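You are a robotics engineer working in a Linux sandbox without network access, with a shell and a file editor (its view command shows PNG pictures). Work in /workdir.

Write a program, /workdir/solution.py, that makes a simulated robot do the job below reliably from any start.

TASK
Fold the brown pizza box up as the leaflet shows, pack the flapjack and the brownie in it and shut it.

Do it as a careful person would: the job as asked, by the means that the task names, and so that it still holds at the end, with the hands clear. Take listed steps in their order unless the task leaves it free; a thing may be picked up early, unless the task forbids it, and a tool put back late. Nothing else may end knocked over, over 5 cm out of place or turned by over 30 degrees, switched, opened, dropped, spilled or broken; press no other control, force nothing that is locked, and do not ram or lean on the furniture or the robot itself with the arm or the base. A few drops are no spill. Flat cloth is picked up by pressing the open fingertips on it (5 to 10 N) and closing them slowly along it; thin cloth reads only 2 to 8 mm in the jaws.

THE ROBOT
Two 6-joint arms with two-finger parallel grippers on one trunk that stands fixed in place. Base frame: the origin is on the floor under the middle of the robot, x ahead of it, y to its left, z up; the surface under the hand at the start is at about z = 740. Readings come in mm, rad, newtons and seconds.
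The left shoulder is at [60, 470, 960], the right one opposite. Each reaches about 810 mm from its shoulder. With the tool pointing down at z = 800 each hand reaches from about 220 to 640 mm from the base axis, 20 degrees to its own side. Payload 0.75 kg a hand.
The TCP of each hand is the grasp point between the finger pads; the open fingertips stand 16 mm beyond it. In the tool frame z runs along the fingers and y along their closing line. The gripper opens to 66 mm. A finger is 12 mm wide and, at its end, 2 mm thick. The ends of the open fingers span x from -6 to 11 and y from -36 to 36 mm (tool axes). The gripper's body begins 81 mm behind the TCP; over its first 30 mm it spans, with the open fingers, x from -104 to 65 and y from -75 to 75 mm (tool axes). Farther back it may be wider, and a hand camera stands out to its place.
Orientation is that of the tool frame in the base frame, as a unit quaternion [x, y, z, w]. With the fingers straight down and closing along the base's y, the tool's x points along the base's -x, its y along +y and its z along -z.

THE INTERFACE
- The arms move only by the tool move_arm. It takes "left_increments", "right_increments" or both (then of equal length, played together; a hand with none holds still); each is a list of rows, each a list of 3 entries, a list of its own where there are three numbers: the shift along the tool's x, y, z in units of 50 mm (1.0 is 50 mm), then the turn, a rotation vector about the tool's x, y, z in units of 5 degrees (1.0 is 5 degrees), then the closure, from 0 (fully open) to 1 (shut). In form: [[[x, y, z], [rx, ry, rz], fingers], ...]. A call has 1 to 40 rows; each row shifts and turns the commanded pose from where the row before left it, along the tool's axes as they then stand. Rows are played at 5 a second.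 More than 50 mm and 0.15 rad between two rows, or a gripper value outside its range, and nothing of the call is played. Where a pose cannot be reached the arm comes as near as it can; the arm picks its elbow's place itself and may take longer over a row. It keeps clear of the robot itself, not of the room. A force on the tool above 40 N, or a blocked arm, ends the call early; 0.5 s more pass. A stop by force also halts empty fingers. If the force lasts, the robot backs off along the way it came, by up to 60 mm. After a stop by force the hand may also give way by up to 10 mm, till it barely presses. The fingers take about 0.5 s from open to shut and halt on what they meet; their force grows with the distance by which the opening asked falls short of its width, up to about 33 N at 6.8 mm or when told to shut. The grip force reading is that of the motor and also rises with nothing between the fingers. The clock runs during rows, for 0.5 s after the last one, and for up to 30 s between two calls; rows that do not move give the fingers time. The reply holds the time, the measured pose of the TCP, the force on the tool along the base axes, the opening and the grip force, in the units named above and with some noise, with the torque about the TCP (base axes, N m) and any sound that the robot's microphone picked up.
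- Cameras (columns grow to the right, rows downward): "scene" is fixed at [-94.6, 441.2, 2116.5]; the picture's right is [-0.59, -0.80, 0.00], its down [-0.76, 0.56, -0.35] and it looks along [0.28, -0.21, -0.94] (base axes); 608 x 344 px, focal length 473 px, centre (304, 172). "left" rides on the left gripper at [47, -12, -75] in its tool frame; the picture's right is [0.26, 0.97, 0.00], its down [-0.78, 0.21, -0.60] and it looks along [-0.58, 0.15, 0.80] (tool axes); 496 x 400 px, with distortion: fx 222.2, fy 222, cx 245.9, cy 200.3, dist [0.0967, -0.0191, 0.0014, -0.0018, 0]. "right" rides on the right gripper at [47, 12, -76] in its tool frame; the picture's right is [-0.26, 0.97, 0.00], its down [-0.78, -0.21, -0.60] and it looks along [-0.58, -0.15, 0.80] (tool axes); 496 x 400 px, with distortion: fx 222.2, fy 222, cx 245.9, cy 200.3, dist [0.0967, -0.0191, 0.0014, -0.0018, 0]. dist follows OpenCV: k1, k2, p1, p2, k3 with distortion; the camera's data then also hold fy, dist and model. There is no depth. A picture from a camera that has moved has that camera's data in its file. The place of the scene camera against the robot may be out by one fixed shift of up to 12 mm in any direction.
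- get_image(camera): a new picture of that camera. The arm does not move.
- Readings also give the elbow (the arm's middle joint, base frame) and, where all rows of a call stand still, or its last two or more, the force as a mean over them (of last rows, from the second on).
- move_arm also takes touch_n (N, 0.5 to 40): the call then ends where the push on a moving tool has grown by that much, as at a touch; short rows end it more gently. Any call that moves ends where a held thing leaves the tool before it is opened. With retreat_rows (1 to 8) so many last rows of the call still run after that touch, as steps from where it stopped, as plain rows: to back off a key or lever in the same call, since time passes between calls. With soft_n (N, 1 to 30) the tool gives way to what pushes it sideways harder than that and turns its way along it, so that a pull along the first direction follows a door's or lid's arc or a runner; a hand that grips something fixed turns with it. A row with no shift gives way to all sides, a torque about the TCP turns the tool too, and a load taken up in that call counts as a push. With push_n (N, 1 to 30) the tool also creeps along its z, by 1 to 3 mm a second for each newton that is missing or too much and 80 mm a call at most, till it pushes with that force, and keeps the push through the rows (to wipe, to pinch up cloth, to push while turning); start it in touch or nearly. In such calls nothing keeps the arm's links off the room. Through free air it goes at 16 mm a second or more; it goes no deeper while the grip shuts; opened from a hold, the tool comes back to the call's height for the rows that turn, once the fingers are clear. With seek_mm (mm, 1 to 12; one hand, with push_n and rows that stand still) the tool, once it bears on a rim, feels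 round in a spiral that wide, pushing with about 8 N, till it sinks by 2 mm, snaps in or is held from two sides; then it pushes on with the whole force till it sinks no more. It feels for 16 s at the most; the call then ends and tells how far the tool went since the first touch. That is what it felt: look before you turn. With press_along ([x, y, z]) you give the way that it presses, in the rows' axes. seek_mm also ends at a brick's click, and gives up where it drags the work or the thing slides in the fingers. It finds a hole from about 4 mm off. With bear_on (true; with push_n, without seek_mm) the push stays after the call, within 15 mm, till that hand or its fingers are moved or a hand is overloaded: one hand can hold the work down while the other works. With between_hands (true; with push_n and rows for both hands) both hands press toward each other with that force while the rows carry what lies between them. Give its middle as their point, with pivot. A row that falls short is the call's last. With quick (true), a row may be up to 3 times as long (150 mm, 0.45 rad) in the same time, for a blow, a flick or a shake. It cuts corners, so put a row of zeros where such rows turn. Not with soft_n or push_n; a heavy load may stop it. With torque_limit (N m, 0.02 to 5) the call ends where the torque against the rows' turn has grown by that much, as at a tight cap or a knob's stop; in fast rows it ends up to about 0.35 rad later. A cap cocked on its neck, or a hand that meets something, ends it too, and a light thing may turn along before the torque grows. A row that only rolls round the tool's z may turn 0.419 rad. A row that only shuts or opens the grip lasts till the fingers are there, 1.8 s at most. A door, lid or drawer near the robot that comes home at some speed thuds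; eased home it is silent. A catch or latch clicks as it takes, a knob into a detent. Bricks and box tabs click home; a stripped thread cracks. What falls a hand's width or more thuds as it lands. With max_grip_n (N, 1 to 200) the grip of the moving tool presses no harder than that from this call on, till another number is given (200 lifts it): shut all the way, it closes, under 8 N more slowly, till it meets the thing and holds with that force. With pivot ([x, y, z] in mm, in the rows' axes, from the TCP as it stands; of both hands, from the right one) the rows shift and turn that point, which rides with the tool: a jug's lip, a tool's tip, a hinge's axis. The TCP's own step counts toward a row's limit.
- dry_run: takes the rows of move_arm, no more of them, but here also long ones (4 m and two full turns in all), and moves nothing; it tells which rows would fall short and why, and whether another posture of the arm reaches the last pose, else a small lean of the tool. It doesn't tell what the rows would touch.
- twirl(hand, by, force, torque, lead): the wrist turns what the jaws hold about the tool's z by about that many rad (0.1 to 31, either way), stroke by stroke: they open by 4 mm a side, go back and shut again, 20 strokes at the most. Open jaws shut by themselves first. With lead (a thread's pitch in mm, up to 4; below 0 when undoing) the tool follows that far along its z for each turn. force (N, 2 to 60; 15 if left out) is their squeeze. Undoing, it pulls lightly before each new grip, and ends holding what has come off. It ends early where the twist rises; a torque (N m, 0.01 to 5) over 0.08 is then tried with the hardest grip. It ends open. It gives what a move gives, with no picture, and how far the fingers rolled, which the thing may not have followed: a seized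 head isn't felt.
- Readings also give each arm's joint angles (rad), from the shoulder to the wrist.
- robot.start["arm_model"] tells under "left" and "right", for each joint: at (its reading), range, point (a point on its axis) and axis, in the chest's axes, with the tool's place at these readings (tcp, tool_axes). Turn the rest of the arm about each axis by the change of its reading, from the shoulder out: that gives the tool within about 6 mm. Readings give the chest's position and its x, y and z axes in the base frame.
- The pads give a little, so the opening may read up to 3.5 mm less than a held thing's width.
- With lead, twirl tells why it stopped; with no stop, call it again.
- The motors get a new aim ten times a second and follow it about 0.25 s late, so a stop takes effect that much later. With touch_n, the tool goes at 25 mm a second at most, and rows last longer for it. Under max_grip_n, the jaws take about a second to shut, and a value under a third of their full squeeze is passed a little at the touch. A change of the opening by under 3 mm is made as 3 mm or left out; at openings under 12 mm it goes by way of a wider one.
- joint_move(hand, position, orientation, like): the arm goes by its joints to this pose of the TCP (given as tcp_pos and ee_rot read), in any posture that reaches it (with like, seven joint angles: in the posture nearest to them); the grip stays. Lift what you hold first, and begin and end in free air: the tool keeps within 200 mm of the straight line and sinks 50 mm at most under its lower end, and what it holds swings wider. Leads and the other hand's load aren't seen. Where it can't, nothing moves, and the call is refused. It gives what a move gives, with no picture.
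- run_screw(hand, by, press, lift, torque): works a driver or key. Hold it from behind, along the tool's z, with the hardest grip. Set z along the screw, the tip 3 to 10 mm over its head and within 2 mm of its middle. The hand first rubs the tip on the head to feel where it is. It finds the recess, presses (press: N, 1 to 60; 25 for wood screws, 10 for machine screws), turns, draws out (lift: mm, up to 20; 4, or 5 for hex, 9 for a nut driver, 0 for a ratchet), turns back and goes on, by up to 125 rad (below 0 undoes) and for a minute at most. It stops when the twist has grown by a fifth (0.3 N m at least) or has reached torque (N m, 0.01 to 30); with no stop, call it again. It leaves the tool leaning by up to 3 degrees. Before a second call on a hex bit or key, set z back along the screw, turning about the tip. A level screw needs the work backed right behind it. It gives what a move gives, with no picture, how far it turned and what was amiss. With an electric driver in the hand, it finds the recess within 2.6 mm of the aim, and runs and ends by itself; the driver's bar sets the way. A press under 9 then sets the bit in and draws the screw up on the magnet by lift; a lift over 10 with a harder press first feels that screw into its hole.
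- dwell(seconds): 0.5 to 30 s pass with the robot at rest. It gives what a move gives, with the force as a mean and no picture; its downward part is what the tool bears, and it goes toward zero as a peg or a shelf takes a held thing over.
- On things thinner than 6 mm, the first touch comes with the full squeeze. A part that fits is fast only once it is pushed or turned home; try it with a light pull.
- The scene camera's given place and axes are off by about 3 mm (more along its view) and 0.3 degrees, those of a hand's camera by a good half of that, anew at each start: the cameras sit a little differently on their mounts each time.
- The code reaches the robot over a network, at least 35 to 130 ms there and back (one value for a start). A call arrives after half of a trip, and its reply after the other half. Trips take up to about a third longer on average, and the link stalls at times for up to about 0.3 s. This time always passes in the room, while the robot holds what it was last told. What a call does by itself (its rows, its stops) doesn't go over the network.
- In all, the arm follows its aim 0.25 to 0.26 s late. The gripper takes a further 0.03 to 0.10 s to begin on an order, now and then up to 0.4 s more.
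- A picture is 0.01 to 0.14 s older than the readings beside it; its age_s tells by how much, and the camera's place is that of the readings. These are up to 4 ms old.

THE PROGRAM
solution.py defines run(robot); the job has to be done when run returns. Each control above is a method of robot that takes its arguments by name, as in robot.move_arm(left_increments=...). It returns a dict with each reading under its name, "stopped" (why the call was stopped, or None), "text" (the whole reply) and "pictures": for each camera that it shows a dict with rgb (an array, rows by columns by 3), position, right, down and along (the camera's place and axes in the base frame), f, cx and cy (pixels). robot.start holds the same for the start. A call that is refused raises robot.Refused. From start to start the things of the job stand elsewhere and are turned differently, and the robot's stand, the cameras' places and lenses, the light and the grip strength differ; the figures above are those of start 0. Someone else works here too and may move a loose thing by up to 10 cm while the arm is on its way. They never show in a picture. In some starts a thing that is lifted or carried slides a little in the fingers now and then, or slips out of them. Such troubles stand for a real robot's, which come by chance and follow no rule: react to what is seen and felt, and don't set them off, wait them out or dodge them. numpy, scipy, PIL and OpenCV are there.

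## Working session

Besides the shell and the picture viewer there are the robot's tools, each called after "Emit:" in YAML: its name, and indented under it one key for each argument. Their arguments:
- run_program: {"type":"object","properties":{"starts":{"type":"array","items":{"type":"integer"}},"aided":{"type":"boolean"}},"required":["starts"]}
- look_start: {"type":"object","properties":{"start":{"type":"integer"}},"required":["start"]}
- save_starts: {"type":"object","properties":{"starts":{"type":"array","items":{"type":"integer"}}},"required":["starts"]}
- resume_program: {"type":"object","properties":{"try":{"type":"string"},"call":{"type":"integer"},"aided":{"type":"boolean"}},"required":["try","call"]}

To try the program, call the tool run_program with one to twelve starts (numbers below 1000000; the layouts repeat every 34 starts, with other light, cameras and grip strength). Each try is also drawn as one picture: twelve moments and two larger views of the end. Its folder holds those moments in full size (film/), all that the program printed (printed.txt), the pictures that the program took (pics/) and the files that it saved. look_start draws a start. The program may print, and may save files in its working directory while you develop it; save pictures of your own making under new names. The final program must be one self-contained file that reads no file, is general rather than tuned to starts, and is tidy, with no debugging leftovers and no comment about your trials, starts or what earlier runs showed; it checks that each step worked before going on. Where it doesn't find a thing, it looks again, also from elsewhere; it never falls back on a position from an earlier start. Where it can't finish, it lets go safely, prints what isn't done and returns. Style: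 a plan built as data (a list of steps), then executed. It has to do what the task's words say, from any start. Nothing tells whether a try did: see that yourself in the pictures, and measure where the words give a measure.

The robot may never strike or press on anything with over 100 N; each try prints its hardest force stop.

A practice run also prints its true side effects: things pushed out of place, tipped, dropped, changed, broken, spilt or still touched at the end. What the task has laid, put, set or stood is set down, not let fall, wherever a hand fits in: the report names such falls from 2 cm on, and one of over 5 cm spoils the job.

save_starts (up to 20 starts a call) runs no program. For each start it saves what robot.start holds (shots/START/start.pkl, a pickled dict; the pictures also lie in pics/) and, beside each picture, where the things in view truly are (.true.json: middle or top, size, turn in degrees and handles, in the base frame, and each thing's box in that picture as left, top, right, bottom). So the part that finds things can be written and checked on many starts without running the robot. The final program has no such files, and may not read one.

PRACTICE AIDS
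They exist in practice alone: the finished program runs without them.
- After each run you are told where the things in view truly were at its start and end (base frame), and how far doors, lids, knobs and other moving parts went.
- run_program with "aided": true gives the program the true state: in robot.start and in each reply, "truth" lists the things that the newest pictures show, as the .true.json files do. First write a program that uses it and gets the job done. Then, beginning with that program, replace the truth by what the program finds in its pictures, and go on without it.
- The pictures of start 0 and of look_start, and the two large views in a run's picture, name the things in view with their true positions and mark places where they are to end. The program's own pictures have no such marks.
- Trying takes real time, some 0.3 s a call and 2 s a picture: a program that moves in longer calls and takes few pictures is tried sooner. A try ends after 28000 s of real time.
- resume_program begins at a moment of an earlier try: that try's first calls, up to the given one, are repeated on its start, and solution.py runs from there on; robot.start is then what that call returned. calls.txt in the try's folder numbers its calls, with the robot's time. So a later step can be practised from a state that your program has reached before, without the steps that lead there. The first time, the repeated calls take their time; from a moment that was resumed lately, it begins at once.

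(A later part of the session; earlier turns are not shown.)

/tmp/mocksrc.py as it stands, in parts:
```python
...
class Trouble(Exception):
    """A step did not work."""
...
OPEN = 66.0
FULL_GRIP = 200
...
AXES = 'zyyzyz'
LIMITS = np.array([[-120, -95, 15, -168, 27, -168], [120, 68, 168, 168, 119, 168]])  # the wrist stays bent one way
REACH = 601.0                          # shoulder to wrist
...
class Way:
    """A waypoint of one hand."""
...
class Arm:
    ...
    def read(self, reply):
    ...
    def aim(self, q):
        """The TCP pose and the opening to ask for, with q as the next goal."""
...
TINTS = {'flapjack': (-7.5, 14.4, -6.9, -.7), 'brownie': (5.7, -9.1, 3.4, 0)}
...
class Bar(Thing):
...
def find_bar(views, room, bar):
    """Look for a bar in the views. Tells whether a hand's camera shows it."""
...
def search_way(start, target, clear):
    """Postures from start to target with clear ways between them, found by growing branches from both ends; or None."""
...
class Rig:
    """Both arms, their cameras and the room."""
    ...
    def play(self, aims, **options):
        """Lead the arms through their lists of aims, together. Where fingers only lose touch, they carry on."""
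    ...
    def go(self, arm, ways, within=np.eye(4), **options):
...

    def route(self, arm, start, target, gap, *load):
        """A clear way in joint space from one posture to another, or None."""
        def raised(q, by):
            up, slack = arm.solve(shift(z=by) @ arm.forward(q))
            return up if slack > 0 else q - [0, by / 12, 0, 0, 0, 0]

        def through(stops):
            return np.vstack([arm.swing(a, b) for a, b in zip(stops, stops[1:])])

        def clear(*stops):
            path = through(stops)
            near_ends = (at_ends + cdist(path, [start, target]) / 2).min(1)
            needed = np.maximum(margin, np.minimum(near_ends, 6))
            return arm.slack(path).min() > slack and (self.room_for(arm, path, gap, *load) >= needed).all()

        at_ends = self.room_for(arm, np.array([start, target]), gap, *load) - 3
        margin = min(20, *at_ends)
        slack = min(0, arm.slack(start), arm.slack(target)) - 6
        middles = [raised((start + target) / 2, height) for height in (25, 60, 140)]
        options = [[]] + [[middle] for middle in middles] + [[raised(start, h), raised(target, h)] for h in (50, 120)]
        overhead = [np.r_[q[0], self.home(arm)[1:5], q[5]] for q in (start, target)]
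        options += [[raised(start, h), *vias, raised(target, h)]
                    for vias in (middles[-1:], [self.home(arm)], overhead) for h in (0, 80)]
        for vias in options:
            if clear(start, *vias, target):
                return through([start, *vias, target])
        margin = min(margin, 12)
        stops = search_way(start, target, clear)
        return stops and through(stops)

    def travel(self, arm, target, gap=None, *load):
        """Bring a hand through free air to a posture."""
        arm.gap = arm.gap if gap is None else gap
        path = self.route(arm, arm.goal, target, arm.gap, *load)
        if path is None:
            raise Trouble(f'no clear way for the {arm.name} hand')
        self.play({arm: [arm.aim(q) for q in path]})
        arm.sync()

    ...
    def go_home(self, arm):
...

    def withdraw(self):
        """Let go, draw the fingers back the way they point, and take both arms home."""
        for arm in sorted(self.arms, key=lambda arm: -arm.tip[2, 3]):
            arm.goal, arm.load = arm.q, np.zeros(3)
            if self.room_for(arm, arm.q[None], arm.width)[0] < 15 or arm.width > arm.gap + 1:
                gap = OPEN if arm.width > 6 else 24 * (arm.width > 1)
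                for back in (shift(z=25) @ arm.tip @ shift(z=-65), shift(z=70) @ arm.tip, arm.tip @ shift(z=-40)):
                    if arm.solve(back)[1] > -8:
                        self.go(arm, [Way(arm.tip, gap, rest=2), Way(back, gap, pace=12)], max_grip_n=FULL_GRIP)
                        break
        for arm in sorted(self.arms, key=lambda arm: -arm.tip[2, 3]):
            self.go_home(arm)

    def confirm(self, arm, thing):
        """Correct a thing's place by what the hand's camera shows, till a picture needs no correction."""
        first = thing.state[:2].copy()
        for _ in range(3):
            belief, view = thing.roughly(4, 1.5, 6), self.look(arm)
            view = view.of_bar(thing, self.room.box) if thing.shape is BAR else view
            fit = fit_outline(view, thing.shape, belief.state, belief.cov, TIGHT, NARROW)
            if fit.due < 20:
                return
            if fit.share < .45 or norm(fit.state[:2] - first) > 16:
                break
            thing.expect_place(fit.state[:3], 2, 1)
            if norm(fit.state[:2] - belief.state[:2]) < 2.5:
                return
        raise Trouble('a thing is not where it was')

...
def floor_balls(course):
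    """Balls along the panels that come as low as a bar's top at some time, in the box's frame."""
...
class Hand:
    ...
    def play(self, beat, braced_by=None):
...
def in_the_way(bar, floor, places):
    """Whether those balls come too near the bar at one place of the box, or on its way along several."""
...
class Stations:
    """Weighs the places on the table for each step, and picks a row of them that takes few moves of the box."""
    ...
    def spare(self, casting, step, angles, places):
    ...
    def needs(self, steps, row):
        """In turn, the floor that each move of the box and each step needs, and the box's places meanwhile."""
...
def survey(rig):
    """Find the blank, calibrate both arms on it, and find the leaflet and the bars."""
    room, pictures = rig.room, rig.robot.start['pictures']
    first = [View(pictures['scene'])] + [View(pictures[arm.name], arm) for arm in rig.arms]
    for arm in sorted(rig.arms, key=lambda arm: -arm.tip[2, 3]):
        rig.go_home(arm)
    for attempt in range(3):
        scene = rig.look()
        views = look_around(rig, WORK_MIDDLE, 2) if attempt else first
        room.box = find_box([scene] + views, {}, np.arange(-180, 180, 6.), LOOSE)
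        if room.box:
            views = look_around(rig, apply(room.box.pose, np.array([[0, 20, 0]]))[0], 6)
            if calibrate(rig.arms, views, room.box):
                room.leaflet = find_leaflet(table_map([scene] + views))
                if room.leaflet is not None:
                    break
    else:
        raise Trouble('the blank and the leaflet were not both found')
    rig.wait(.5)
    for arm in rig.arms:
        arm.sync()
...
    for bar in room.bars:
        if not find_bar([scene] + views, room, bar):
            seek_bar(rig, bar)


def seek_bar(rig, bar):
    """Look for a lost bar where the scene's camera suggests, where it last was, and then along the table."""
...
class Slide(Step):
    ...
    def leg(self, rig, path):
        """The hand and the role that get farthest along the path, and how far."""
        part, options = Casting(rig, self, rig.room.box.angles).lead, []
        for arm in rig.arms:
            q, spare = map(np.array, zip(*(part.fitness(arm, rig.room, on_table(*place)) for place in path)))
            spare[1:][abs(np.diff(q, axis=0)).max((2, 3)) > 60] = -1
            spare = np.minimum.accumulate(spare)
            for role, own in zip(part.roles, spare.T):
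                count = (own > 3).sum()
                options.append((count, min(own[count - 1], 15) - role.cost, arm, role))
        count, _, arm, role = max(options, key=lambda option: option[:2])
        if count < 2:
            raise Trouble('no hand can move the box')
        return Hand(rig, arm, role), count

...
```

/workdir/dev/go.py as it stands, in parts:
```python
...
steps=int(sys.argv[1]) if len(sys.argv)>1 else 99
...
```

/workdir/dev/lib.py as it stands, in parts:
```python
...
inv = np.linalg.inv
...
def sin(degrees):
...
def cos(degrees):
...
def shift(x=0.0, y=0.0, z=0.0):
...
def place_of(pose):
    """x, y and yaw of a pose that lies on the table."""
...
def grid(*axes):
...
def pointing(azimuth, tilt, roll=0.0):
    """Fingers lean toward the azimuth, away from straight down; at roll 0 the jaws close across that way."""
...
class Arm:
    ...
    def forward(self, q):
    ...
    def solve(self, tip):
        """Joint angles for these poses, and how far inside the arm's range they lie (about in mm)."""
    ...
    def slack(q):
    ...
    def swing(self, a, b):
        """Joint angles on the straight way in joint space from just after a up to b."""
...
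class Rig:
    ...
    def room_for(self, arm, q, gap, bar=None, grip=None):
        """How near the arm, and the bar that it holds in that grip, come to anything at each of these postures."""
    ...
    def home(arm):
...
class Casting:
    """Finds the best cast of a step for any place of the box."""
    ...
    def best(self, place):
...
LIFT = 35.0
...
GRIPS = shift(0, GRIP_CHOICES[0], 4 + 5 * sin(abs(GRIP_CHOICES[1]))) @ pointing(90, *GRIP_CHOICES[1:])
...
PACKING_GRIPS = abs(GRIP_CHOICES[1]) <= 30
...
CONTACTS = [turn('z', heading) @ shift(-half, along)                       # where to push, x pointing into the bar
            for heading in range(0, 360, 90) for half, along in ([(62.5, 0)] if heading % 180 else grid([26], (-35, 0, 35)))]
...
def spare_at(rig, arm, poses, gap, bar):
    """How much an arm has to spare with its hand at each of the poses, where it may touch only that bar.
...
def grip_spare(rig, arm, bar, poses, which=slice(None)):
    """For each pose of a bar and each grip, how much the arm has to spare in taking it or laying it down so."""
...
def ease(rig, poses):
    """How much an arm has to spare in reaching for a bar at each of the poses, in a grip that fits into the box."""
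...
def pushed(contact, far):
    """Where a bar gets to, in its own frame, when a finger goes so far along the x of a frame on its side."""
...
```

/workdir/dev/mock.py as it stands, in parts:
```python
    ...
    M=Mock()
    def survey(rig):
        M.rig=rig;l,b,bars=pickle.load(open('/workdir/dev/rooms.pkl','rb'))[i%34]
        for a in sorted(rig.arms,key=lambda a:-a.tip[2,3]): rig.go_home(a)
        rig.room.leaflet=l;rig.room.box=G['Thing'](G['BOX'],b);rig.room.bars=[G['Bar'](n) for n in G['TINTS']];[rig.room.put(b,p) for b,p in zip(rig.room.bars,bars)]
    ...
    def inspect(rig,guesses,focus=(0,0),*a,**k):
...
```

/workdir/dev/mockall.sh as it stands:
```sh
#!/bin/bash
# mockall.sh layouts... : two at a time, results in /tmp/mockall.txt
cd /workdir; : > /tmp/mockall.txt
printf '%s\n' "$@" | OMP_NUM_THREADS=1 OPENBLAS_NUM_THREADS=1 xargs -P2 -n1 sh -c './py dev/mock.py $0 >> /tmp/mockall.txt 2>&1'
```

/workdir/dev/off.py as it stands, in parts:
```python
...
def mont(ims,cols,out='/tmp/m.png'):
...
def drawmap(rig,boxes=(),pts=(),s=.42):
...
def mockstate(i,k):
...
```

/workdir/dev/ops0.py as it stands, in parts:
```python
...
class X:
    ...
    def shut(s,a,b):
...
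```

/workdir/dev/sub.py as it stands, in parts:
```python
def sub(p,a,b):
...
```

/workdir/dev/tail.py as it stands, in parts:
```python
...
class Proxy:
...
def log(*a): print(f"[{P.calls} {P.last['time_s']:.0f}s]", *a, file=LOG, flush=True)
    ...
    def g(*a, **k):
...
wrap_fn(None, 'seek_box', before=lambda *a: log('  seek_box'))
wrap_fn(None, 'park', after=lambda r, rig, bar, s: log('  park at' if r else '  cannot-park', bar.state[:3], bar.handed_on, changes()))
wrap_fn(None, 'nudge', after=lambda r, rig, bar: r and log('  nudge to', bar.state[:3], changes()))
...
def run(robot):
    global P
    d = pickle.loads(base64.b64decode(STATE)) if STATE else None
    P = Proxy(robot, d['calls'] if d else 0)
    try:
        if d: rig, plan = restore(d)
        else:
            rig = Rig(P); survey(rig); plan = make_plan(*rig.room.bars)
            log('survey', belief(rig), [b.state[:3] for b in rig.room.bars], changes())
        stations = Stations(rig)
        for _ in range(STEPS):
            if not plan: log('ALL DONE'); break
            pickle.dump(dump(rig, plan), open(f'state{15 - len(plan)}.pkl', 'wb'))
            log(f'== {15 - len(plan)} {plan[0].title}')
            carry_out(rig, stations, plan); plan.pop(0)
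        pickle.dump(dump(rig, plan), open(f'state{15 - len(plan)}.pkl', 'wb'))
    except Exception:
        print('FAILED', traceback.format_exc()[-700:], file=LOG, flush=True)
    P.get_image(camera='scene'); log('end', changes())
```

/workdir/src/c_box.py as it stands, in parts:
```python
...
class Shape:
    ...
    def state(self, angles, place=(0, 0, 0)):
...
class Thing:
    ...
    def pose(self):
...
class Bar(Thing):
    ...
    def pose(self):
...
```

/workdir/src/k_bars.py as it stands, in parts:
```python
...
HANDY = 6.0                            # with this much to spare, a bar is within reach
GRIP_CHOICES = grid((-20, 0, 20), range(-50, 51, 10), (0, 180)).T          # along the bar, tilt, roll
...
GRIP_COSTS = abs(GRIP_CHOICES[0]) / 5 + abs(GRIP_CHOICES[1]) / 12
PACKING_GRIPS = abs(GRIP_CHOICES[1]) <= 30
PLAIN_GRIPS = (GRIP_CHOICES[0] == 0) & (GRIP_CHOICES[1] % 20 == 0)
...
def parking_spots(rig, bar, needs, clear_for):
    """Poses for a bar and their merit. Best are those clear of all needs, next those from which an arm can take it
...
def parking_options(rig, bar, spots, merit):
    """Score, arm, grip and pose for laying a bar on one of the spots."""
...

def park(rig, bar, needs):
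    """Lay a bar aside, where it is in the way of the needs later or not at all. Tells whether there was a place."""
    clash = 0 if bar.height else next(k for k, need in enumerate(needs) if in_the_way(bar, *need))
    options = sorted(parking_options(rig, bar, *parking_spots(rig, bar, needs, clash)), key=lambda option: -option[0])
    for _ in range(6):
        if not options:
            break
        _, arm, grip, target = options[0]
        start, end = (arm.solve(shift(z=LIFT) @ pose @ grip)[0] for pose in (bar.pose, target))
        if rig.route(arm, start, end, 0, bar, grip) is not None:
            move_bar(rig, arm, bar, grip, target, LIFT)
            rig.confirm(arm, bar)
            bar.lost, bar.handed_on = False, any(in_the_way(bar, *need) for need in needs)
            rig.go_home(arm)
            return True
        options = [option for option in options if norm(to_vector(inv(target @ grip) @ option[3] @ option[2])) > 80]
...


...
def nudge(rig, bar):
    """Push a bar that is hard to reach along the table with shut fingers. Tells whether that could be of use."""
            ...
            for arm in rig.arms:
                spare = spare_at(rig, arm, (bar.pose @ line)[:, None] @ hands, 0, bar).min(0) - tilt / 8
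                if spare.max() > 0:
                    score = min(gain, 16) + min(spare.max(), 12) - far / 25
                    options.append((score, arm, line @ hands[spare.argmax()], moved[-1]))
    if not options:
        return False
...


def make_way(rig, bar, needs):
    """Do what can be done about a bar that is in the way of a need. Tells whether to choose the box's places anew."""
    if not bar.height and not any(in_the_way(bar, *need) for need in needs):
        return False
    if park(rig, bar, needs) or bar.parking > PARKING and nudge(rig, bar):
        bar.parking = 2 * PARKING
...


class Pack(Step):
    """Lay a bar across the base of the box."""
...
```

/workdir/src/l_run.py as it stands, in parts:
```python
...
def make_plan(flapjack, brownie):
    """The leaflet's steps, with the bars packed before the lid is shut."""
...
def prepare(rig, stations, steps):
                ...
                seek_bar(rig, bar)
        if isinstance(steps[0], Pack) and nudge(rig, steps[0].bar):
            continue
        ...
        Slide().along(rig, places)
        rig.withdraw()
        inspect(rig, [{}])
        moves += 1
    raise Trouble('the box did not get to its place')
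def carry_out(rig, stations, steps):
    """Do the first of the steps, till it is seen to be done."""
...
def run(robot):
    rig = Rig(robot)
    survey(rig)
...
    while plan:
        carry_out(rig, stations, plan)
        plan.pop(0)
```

```bash
cd /workdir; for i in 1 10 21; do grep -E "park|nudge|slid to|== 1[23]|TROUBLE" /tmp/mock/$i/log.txt | cut -c1-90 | tr -s ' ' | tail -12; echo; done; cat > /tmp/a.py <<'E'
from off import *
row=[]
for i in (1,10,21):
    k=max(int(f.split('state')[1][:-4]) for f in glob.glob(f'/tmp/mock/{i}/state*.pkl'))
    rig,plan=mockstate(i,k);print(i,k,[(b.state[:3],[int(grip_spare(rig,a,None,b.pose).max()) for a in rig.arms],int(ease(rig,b.pose))) for b in rig.room.bars]);row.append(drawmap(rig,s=.4))
row.append(cv2.imread(glob.glob('shots/14/pics/*scene.png')[0]))
mont(row,2)
E
./py /tmp/a.py
```

```text
[58 157s] slid to [460. -60. 23.] 
[87 237s] slid to [400. -60. 15.] 
[132 374s] slid to [420. -30. 23.] 
[177 510s] slid to [420. -90. 7.] 
[233 680s] slid to [660. -90. 79.] 
[302 882s] slid to [448. -22. 18.] 
[311 904s] slid to [380. 0. -1.] 
[332 966s] == 12 pack the flapjack
[337 976s] TROUBLE in lay_bar: no clear way for the left hand 
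[354 1012s] TROUBLE in lay_bar: no clear way for the left hand 
[371 1047s] TROUBLE in lay_bar: no clear way for the left hand 
[388 1082s] TROUBLE in lay_bar: no clear way for the left hand 

[79 213s] slid to [500. -30. 28.] 
[108 294s] slid to [400. -60. 12.] 
[153 428s] slid to [420. -30. 28.] 
[198 565s] slid to [420. -90. 4.] 
[254 733s] slid to [ 500. -150. 12.] 
[323 934s] slid to [320. 30. 4.] 
[344 995s] == 12 pack the flapjack
[361 1040s] == 13 pack the brownie
[367 1058s] TROUBLE in lay_bar: no clear way for the left hand 
[386 1107s] TROUBLE in lay_bar: no clear way for the left hand 
[405 1156s] TROUBLE in lay_bar: no clear way for the left hand 
[424 1205s] TROUBLE in lay_bar: no clear way for the left hand 

[47 131s] slid to [500. 0. 21.] 
[76 212s] slid to [400. 180. 53.] 
[103 286s] slid to [460. 0. 29.] 
[209 613s] slid to [500. -90. 29.] 
[278 809s] slid to [420. 30. -3.] 
[299 878s] == 12 pack the flapjack
[317 935s] == 13 pack the brownie
[317 935s] TROUBLE in prepare: no place on the table to pack the brownie 
[323 954s] nudge to [ 691. 215. -157.] 
[323 954s] TROUBLE in prepare: no place on the table to pack the brownie 
[328 965s] TROUBLE in prepare: no place on the table to pack the brownie 
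[331 972s] TROUBLE in prepare: no place on the table to pack the brownie 

1 12 [(array([290., 650., 180.]), [22, -369], 22), (array([634., 119.,  34.]), [4, -209], 4)]
10 13 [(array([230., 800.,  90.]), [21, -673], 20)]
21 13 [(array([665., 211., 167.]), [-49, -162], -49)]
```

View /tmp/m.png

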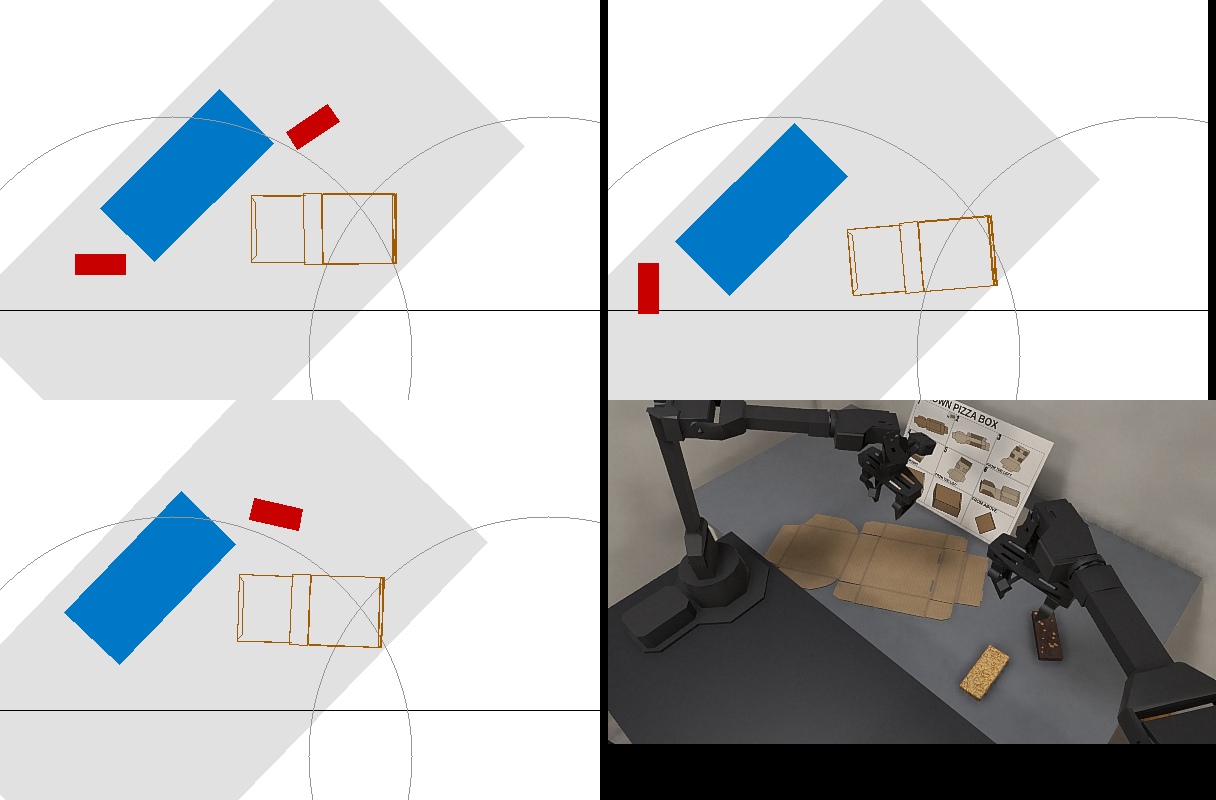

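```bash
cd /workdir; cat > /tmp/a.py <<'E'
from off import *
rig,plan=mockstate(21,13);bar=rig.room.bars[0];arm=rig.arms[0]
azimuth, tilt, roll = grid(range(0, 360, 15), (0, 15, 30, 45,55), range(0, 360, 90)).T
overhang = 12 * np.tan(np.radians(tilt + 15)) * np.maximum(-cos(azimuth), 0)
hands = shift(-7 - overhang, 0, 4 + 5 * sin(tilt)) @ pointing(azimuth, tilt, roll)
for c in CONTACTS:
  for far in (40,80):
    m=pushed(c,far);line = c @ shift(np.array([-12, -12, far, far - 8]), 0, np.array([45, 0, 0, 45]))
    P=(bar.pose @ line)[:, None] @ hands;sp=spare_at(rig,arm,P,0,bar).min(0);k=sp.argmax()
    print(place_of(c),far,place_of(bar.pose@m),int(ease(rig,bar.pose@m)),'spare',int(sp.max()),azimuth[k],tilt[k],'reach',int(arm.solve(P)[1].min(0).max()))
for i,k in ((1,12),(10,13)):
    rig,plan=mockstate(i,k);st=plan[0];bar=st.bar;c=Casting(rig,st,rig.room.box.angles).best(rig.room.box.state[:3]);arm=c.arm;role=c.roles[0]
    grip=inv(bar.pose)@role.pick[-1];a=arm.solve(shift(z=LIFT)@role.pick[-1])[0];b=arm.solve(shift(z=75)@rig.room.box.pose@role.beats['put'][-1].pose)[0]
    print(i,a,b,rig.room_for(arm,np.array([a,b]),0,bar,grip))
    ups=np.array([arm.solve(shift(z=h)@arm.forward(a))[0] for h in range(0,400,40)]);print(rig.room_for(arm,ups,0,bar,grip),arm.slack(ups))
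    ups=np.array([arm.solve(shift(z=h)@arm.forward(b))[0] for h in range(0,400,40)]);print(rig.room_for(arm,ups,0,bar,grip),arm.slack(ups))
    for q in (a,b):
        p=arm.swing(q,np.r_[q[0],rig.home(arm)[1:5],q[5]]);print(rig.room_for(arm,p,0,bar,grip),arm.slack(p).min())
E
./py /tmp/a.py | tr -s ' '
```

```text
[-26. -35. 0.] 40 [ 642.9 207.2 -164.9] 0 spare -6 195.0 45.0 reach -4
[-26. -35. 0.] 80 [ 626.8 212.9 -134.1] 13 spare -4 195.0 55.0 reach -3
[-26. 0. 0.] 40 [626. 220. 167.] -21 spare -4 195.0 45.0 reach -4
[-26. 0. 0.] 80 [587.1 229. 167. ] 14 spare -5 195.0 45.0 reach -5
[-26. 35. 0.] 40 [646.8 224.2 138.9] -25 spare -13 150.0 45.0 reach -13
[-26. 35. 0.] 80 [629.8 226. 108.1] 22 spare -15 150.0 55.0 reach -14
[ -0. -62.5 90. ] 40 [656. 172. 167.] -51 spare 1 135.0 45.0 reach 20
[ -0. -62.5 90. ] 80 [647. 133.1 167. ] -55 spare -4 135.0 45.0 reach 18
[ 26. 35. 180.] 40 [ 687.1 214.8 -164.9] -28 spare 1 315.0 30.0 reach 12
[ 26. 35. 180.] 80 [ 703.2 209.1 -134.1] 0 spare -14 330.0 55.0 reach 1
[ 26. -0. 180.] 40 [704. 202. 167.] -89 spare 2 315.0 30.0 reach 14
[ 26. -0. 180.] 80 [742.9 193. 167. ] -129 spare -5 15.0 45.0 reach 0
[ 26. -35. 180.] 40 [683.2 197.8 138.9] -57 spare 5 30.0 30.0 reach 15
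[ 26. -35. 180.] 80 [700.2 196. 108.1] -25 spare -7 0.0 30.0 reach -2
[ 0. 62.5 -90. ] 40 [674. 250. 167.] -49 spare 11 255.0 30.0 reach 11
[ 0. 62.5 -90. ] 80 [683. 288.9 167. ] -49 spare 10 255.0 30.0 reach 11
1 [ 48.3 20.9 121.4 -16.3 54. -30.1] [-60.6 36.4 81.8 21.7 53.8 107.4] [19.1 26.5]
[19.1 19.1 19.1 19.1 19.1 23.7 23.7 23.7 23.7 23.7] [54.1 67.7 82. 87.4 72.7 58.1 43.4 28.6 13.6 -2.1]
[ 26.5 61.5 91.2 116.5 133.4 152.5 146. 124.1 109.7 114.2] [ 53.7 57.7 46.2 33.8 20.4 11.7 6.3 -1.5 -9.4 -11.6]
[ 7.9 -3.1 -9.1 -9.7 -4.8 5.7 21.9 43.6 70.8 98.2] 60.26892840407842
[ 60. 82.7 102.3 120.5 135.3 144.7 151. 160.3 171.6 176. 154.1] 35.109412762780295
10 [ 61.1 23.1 113.9 11.7 48.5 -127.1] [-62.4 43.6 65.9 10. 66.9 -70.8] [24.2 27. ]
[24.2 24.2 24.2 24.2 24.2 24.2 24.2 24.2 24.2 24.2] [43. 56. 52.3 38.3 24. 9.6 11.5 13.9 16.4 8.9]
[ 27. 61.7 71.6 88. 109.1 118.8 132. 123.2 114.4 107.8] [ 48.9 54.2 57.9 59.4 50.2 24.1 -7.5 -7.5 -7.5 -11.7]
[10.3 0.5 -5. -6. -2.5 5.5 18. 34.8 56. 81.2] 6.0
[ 60. 58.7 82.3 116.7 148.7 178.2 188.1 195.2 174.1 184.8 180.1 152.6] 60.297252395653786
```

```bash
cd /workdir; cat > /tmp/e.py <<'E'
from sub import sub
sub('b_arm.py',"[120, 68, 168,","[120, 70, 168,")
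sub('e_rig.py',"""        options += [[raised(start, h), *vias, raised(target, h)]
                    for vias in (middles[-1:], [self.home(arm)], overhead) for h in (0, 80)]
""","""        options += [[raised(start, up), *vias, raised(target, down)] for up, down in grid(*[(0, 80, 200)] * 2)
                    for vias in (middles[-1:], [self.home(arm)], overhead)]
""")
sub('k_bars.py',"np.array([-12, -12, far, far - 8])","np.array([-9, -9, far, far - 8])")
sub('k_bars.py',"""                spare = spare_at(rig, arm, (bar.pose @ line)[:, None] @ hands, 0, bar).min(0) - tilt / 8
                if spare.max() > 0:
                    score = min(gain, 16) + min(spare.max(), 12) - far / 25
                    options.append((score, arm, line @ hands[spare.argmax()], moved[-1]))
""","""                spare = spare_at(rig, arm, (bar.pose @ line)[:, None] @ hands, 0, bar).min(0)
                scores = np.where(spare > -1, min(gain, 16) + np.minimum(spare, 16) - tilt / 8 - far / 25, -np.inf)
                if spare.max() > -1:
                    options.append((scores.max(), arm, line @ hands[scores.argmax()], moved[-1]))
""")
sub('k_bars.py','''def park(rig, bar, needs):
    """Lay a bar aside, where it is in the way of the needs later or not at all. Tells whether there was a place."""
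    clash = 0 if bar.height else next(k for k, need in enumerate(needs) if in_the_way(bar, *need))
    options = sorted(parking_options(rig, bar, *parking_spots(rig, bar, needs, clash)), key=lambda option: -option[0])
''','''def park(rig, bar, needs, clear_for=0):
    """Lay a bar aside, clear of more than so many of the needs. Tells whether there was a place for it."""
    spots = parking_spots(rig, bar, needs, clear_for)
    options = sorted(parking_options(rig, bar, *spots), key=lambda option: -option[0])
''')
sub('k_bars.py','''    if not bar.height and not any(in_the_way(bar, *need) for need in needs):
        return False
    if park(rig, bar, needs) or''','''    clashes = [k for k, need in enumerate(needs) if bar.height or in_the_way(bar, *need)]
    if not clashes:
        return False
    if park(rig, bar, needs, clashes[0]) or''')
sub('k_bars.py','''class Pack(Step):''','''def bring_near(rig, bar):
    """Get a bar that is hard to reach nearer. Tells whether it was moved."""
    box = rig.room.box
    if ease(rig, bar.pose) > HANDY:
        return False
    return nudge(rig, bar) or park(rig, bar, [(floor_balls([box.angles]), box.state[None, :3])])


class Pack(Step):''')
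sub('l_run.py',"nudge(rig, steps[0].bar)","bring_near(rig, steps[0].bar)")
sub('/workdir/dev/tail.py',"after=lambda r, rig, bar, s: log('  park at'","after=lambda r, rig, bar, *s: log('  park at'")
E
./py /tmp/e.py; python3 dev/go.py 99 0; cp solution.py /tmp/mocksrc.py; grep -B3 -A6 "no hand can" /tmp/mock/31/log.txt | tr -s ' ' | cut -c1-100; SRC=/tmp/mocksrc.py timeout 500 dev/mockall.sh 1 21 10 31; grep -v "^[a-z]" /tmp/mockall.txt | cut -c1-200
```

```text
[70 186s] slid to [476. 4. 1.] 
[74 199s] inspect [479. 5. 2.] RS=89 rb=-30 rf=-30 | 
[74 199s] slide [479. 5. 2.] -> [500. -30. -19.]
[74 199s] TROUBLE in along: no hand can move the box 
[77 208s] inspect [476. 10. 3.] RS=89 rb=-30 rf=-30 | 
[77 208s] slide [476. 10. 3.] -> [500. -30. -19.]
[82 219s] slid to [479. 5. 0.] 
[86 232s] inspect [477. 7. 1.] RS=89 rb=-30 rf=-30 | 
[86 232s] slide [477. 7. 1.] -> [500. -30. -19.]
[91 243s] slid to [500. -30. -19.] 
21 done cpu 85 robot 1159s calls 391 slide 9 park 1 nudge 2 TROUBLE 0
1 FAIL cpu 88 robot 977s calls 342 slide 7 park 1 nudge 0 TROUBLE 4
     [329 948s]   TROUBLE in prepare: no place on the table to pack the brownie 
31 done cpu 90 robot 1107s calls 377 slide 7 park 2 nudge 0 TROUBLE 0
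10 FAIL cpu 106 robot 1172s calls 429 slide 7 park 3 nudge 0 TROUBLE 4
     [358 1004s]   TROUBLE in lay_bar: no clear way for the left hand 
```

```bash
cd /workdir; cat > /tmp/a.py <<'E'
from off import *
i=1;k=13
rig,plan=mockstate(i,k);st=plan[0];bar=st.bar;print(bar.state[:3],ease(rig,bar.pose),rig.room.box.state[:3])
c=Casting(rig,st,rig.room.box.angles)
for r,v in zip(c.lead.roles,c.reach[rig.arms[0]]):
    if v>0: g=inv(bar.pose)@r.pick[-1];print(int(v),r.cost,g[:3,3],g[:3,2])
print(len(c.lead.roles),c.lead.room)
for i,k in ((10,13),):
    rig,plan=mockstate(i,k);st=plan[0];bar=st.bar;c=Casting(rig,st,rig.room.box.angles).best(rig.room.box.state[:3]);arm=c.arm;role=c.roles[0]
    grip=inv(bar.pose)@role.pick[-1];a=arm.solve(shift(z=LIFT)@role.pick[-1])[0];b=arm.solve(shift(z=75)@rig.room.box.pose@role.beats['put'][-1].pose)[0]
    print(i,bar.state[:3],a,b,rig.room_for(arm,np.array([a,b]),0,bar,grip))
    up=arm.solve(shift(z=200)@arm.forward(a))[0];o=[np.r_[q[0],rig.home(arm)[1:5],q[5]] for q in (a,b)]
    for p,q in ((a,up),(up,o[0]),o,(o[1],b)):
        p=arm.swing(p,q);print(rig.room_for(arm,p,0,bar,grip),arm.slack(p).min())
E
./py /tmp/a.py | tr -s ' '
```

```text
[634. 119. 34.] 8.016473034831932 [377.7 -0.8 -0.8]
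2 6.5 [ 0. -20. 6.5] [-0. -0.5 -0.9]
2 6.5 [ 0. -20. 6.5] [-0. -0.5 -0.9]
4 5.666666666666667 [ 0. 20. 5.7] [-0. -0.3 -0.9]
4 5.666666666666667 [ 0. 20. 5.7] [-0. -0.3 -0.9]
84 [11.1 11.1 1.1 1.1 25. 25. 25. 25. 25. 25. 25. 25. 25. 25. 25. 25. 25. 25. 25. 25. 19.2 19.2 23.8 23.8 9.7 9.7 0.5 0.5 7.2 7.2 16.6 16.6 25. 25. 19.6 19.6 25. 25. 25.
 25. 25. 25. 25. 25. 25. 25. 25. 25. 19.6 19.6 25. 25. 16.6 16.6 7.2 7.2 0.5 0.5 9.7 9.7 23.8 23.8 19.2 19.2 25. 25. 25. 25. 25. 25. 25. 25. 25. 25. 25. 25. 25. 25.
 25. 25. 1.1 1.1 11.1 11.1]
10 [230. 800. 90.] [ 61.1 23.1 113.9 11.7 48.5 -127.1] [-62. 43. 66.9 9.9 66.1 -68.9] [24.2 27. ]
[17.2 12.9 11.3 12.6 16.9 24.2] 9.568872218428993
[25.5 31.9 43.3 59.8 81.2] 6.0
[ 80.2 86.4 99.4 118.9 121.5 122.2 128.6 134.1 146.2 165.6 171.8 170. 167.5 163.8 159.4 154.6 150. ] 6.0
[177.5 184.6 174.1 196.2 189.2 177.9 148.1 115.9 81.6 61.3 59.7 27. ] 53.944748875743585
```

```bash
cd /workdir; cat > /tmp/e.py <<'E'
from sub import sub
sub('k_bars.py',"PACKING_GRIPS = abs(GRIP_CHOICES[1]) <= 30","PACKING_GRIPS = abs(GRIP_CHOICES[1] - GRIP_CHOICES[0] / 2) <= 30")
s=open('/workdir/src/e_rig.py').read()
a=s.index('    def route(');b=s.index('    def travel(')
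s=s[:a]+'''    def route(self, arm, start, target, gap, *load):
        """A clear way in joint space from one posture to another, or None."""
        def rising(q, by):
            """Postures that lead straight up from one."""
            heights = np.linspace(0, by, int(by / 70) + 2)[1:]
            ups, spare = arm.solve(shift(z=heights) @ arm.forward(q))
            return [up if able else q - [0, h / 12, 0, 0, 0, 0] for up, able, h in zip(ups, spare > 0, heights)]

        def through(stops):
            return np.vstack([arm.swing(a, b) for a, b in zip(stops, stops[1:])])

        def clear(*stops):
            path = through(stops)
            near_ends = (at_ends + cdist(path, [start, target]) / 2).min(1)
            needed = np.maximum(min(margin, *at_ends), np.minimum(near_ends, 6))
            return arm.slack(path).min() > slack and (self.room_for(arm, path, gap, *load) >= needed).all()

        at_ends = self.room_for(arm, np.array([start, target]), gap, *load) - 3
        slack = min(0, arm.slack(start), arm.slack(target)) - 6
        middles = [rising((start + target) / 2, height)[-1:] for height in (25, 60, 140)]
        overhead = [np.r_[q[0], self.home(arm)[1:5], q[5]] for q in (start, target)]
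        options = [[], *middles] + [rising(start, h) + rising(target, h)[::-1] for h in (50, 120)]
        options += [rising(start, up) + vias + rising(target, down)[::-1] for up, down in grid(*[(10, 80, 200)] * 2)
                    for vias in (middles[-1], [self.home(arm)], overhead)]
        for margin, vias in itertools.product((20, 10), options):
            if clear(start, *vias, target):
                return through([start, *vias, target])
        stops = search_way(start, target, clear)
        return stops and through(stops)

'''+s[b:]
open('/workdir/src/e_rig.py','w').write(s)
sub('j_move.py',"""                count = (own > 3).sum()
                options.append((count, min(own[count - 1], 15) - role.cost, arm, role))
""","""                count = max((own > 3).sum(), min((own > 0).sum(), 3))
                options.append((count, min(own[count - 1], 15) - role.cost, arm, role))
""")
# withdraw
s=open('/workdir/src/e_rig.py').read()
a=s.index('    def withdraw(');b=s.index('    def confirm(')
print(s[a:b])
E
./py /tmp/e.py; python3 dev/go.py 99 0; cp solution.py /tmp/mocksrc.py; SRC=/tmp/mocksrc.py timeout 500 dev/mockall.sh 1 10; grep -v "^[a-z]" /tmp/mockall.txt | cut -c1-200
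```

```text
    def withdraw(self):
        """Let go, draw the fingers back the way they point, and take both arms home."""
        for arm in sorted(self.arms, key=lambda arm: -arm.tip[2, 3]):
            arm.goal, arm.load = arm.q, np.zeros(3)
            if self.room_for(arm, arm.q[None], arm.width)[0] < 15 or arm.width > arm.gap + 1:
                gap = OPEN if arm.width > 6 else 24 * (arm.width > 1)
                for back in (shift(z=25) @ arm.tip @ shift(z=-65), shift(z=70) @ arm.tip, arm.tip @ shift(z=-40)):
                    if arm.solve(back)[1] > -8:
                        self.go(arm, [Way(arm.tip, gap, rest=2), Way(back, gap, pace=12)], max_grip_n=FULL_GRIP)
                        break
        for arm in sorted(self.arms, key=lambda arm: -arm.tip[2, 3]):
            self.go_home(arm)


1 FAIL cpu 92 robot 976s calls 341 slide 7 park 1 nudge 0 TROUBLE 4
     [328 947s]   TROUBLE in prepare: no place on the table to pack the brownie 
10 done cpu 95 robot 1110s calls 394 slide 7 park 3 nudge 0 TROUBLE 0
```

```bash
cd /workdir; cat > /tmp/a.py <<'E'
from off import *
rig,plan=mockstate(1,13);st=plan[0];bar=st.bar;print(bar.state[:3],ease(rig,bar.pose),rig.room.box.state[:3])
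sp=grip_spare(rig,rig.arms[0],None,bar.pose)
for k in np.argsort(-sp)[:6]: print(GRIP_CHOICES[:,k],sp[k],PACKING_GRIPS[k])
c=Casting(rig,st,rig.room.box.angles)
have={tuple(np.round((inv(bar.pose)@r.pick[-1])[:3,2:].ravel(),1)) for r in c.lead.roles}
for a in (-20,0,20): print(a,[int(t) for (al,t,ro),g in zip(GRIP_CHOICES.T,GRIPS) if al==a and ro==0 and tuple(np.round(g[:3,2:].ravel(),1)) in have])
E
./py /tmp/a.py | tr -s ' '
```

```text
[634. 119. 34.] 8.016473034831932 [377.7 -0.8 -0.8]
[ 0. -30. 180.] 8.016473034831932 True
[-20. -40. 180.] 1.263271847891895 True
[ 20. -20. 180.] -1.6502436488793917 True
[ 0. -30. 0.] -4.295800560141288 True
[-20. -30. 0.] -4.390245753229635 True
[ 0. -40. 180.] -5.651531304326076 False
-20 [-30, -20, -10, 0, 10, 20, 30, 40]
0 [-30, -20, -10, 0, 10, 20, 30]
20 [-40, -30, -20, -10, 0, 10, 20, 30]
```

```bash
cd /workdir; cat > /tmp/e.py <<'E'
from sub import sub
sub('k_bars.py',"PACKING_GRIPS = abs(GRIP_CHOICES[1] - GRIP_CHOICES[0] / 2) <= 30","PACKING_GRIPS = abs(GRIP_CHOICES[1]) <= 20")
s=open('/workdir/src/e_rig.py').read()
a=s.index('    def withdraw(');b=s.index('    def confirm(')
s=s[:a]+'''    def withdraw(self):
        """Let go, draw the fingers back the way they point, and take both arms home."""
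        arms = sorted(self.arms, key=lambda arm: -arm.tip[2, 3])
        busy = [arm for arm in arms if self.room_for(arm, arm.q[None], arm.width)[0] < 15 or arm.width > arm.gap + 1]
        for arm in arms:
            arm.goal, arm.load = arm.q, np.zeros(3)
        for arm in busy:
            arm.gap = OPEN if arm.width > 6 else 24 * (arm.width > 1)
        if busy:
            self.play({arm: [arm.aim(arm.goal)] * 3 for arm in busy}, max_grip_n=FULL_GRIP)
        for arm in busy:
            backs = [shift(z=25) @ arm.tip @ shift(z=-65), shift(z=70) @ arm.tip, arm.tip @ shift(z=-40)]
            for back in backs:
                if arm.solve(back)[1] > -8:
                    self.go(arm, [Way(back, arm.gap, pace=12)])
                    break
        for arm in arms:
            self.go_home(arm)

'''+s[b:]
open('/workdir/src/e_rig.py','w').write(s)
sub('e_rig.py','''            backs = [shift(z=25) @ arm.tip @ shift(z=-65), shift(z=70) @ arm.tip, arm.tip @ shift(z=-40)]
            for back in backs:
''','''            for back in (shift(z=25) @ arm.tip @ shift(z=-65), shift(z=70) @ arm.tip, arm.tip @ shift(z=-40)):
''')
sub('e_rig.py','''    def confirm(self''','''    def recover(self):
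        """Withdraw, and try again if something stops a hand on its way."""
        for _ in range(3):
            with suppress(Trouble):
                return self.withdraw()
        raise Trouble('the hands are not free')

    def confirm(self''')
sub('l_run.py','''        rig.withdraw()
        inspect(rig, guesses, step.focus)
''','''        rig.recover()
        inspect(rig, guesses, step.focus)
''')
sub('l_run.py','''    rig = Rig(robot)
    survey(rig)
    plan, stations = make_plan(*rig.room.bars), Stations(rig)
    while plan:
        carry_out(rig, stations, plan)
        plan.pop(0)
''','''    rig, bars = Rig(robot), [Bar(name) for name in TINTS]
    plan = make_plan(*bars)
    try:
        survey(rig, bars)
        stations = Stations(rig)
        while plan:
            carry_out(rig, stations, plan)
            plan.pop(0)
        print('The box is folded, packed and shut.')
    except (Trouble, robot.Refused) as trouble:
        print(f'Given up: {trouble}. Not done:', '; '.join(step.title for step in plan))
        with suppress(Trouble, robot.Refused):
            rig.recover()
''')
sub('i_look.py',"def survey(rig):","def survey(rig, bars):")
sub('i_look.py',"""    room.bars = [Bar(name) for name in TINTS]
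    for bar in room.bars:
        if not find_bar([scene] + views, room, bar):
            seek_bar(rig, bar)
""","""    for bar in bars:
        if not find_bar([scene] + views, room, bar):
            seek_bar(rig, bar)
        room.bars.append(bar)
""")
sub('/workdir/dev/tail.py',"survey(rig); plan","survey(rig, [Bar(n) for n in TINTS]); plan")
sub('/workdir/dev/mock.py',"def survey(rig):","def survey(rig,_):")
E
./py /tmp/e.py; python3 dev/go.py 99 1; cp solution.py /tmp/mocksrc.py; SRC=/tmp/mocksrc.py timeout 500 dev/mockall.sh 1 3; grep -v "^[a-z]" /tmp/mockall.txt | cut -c1-200
```

```text
1 done cpu 97 robot 1075s calls 384 slide 7 park 1 nudge 1 TROUBLE 0
3 done cpu 172 robot 1030s calls 367 slide 5 park 1 nudge 1 TROUBLE 0
```

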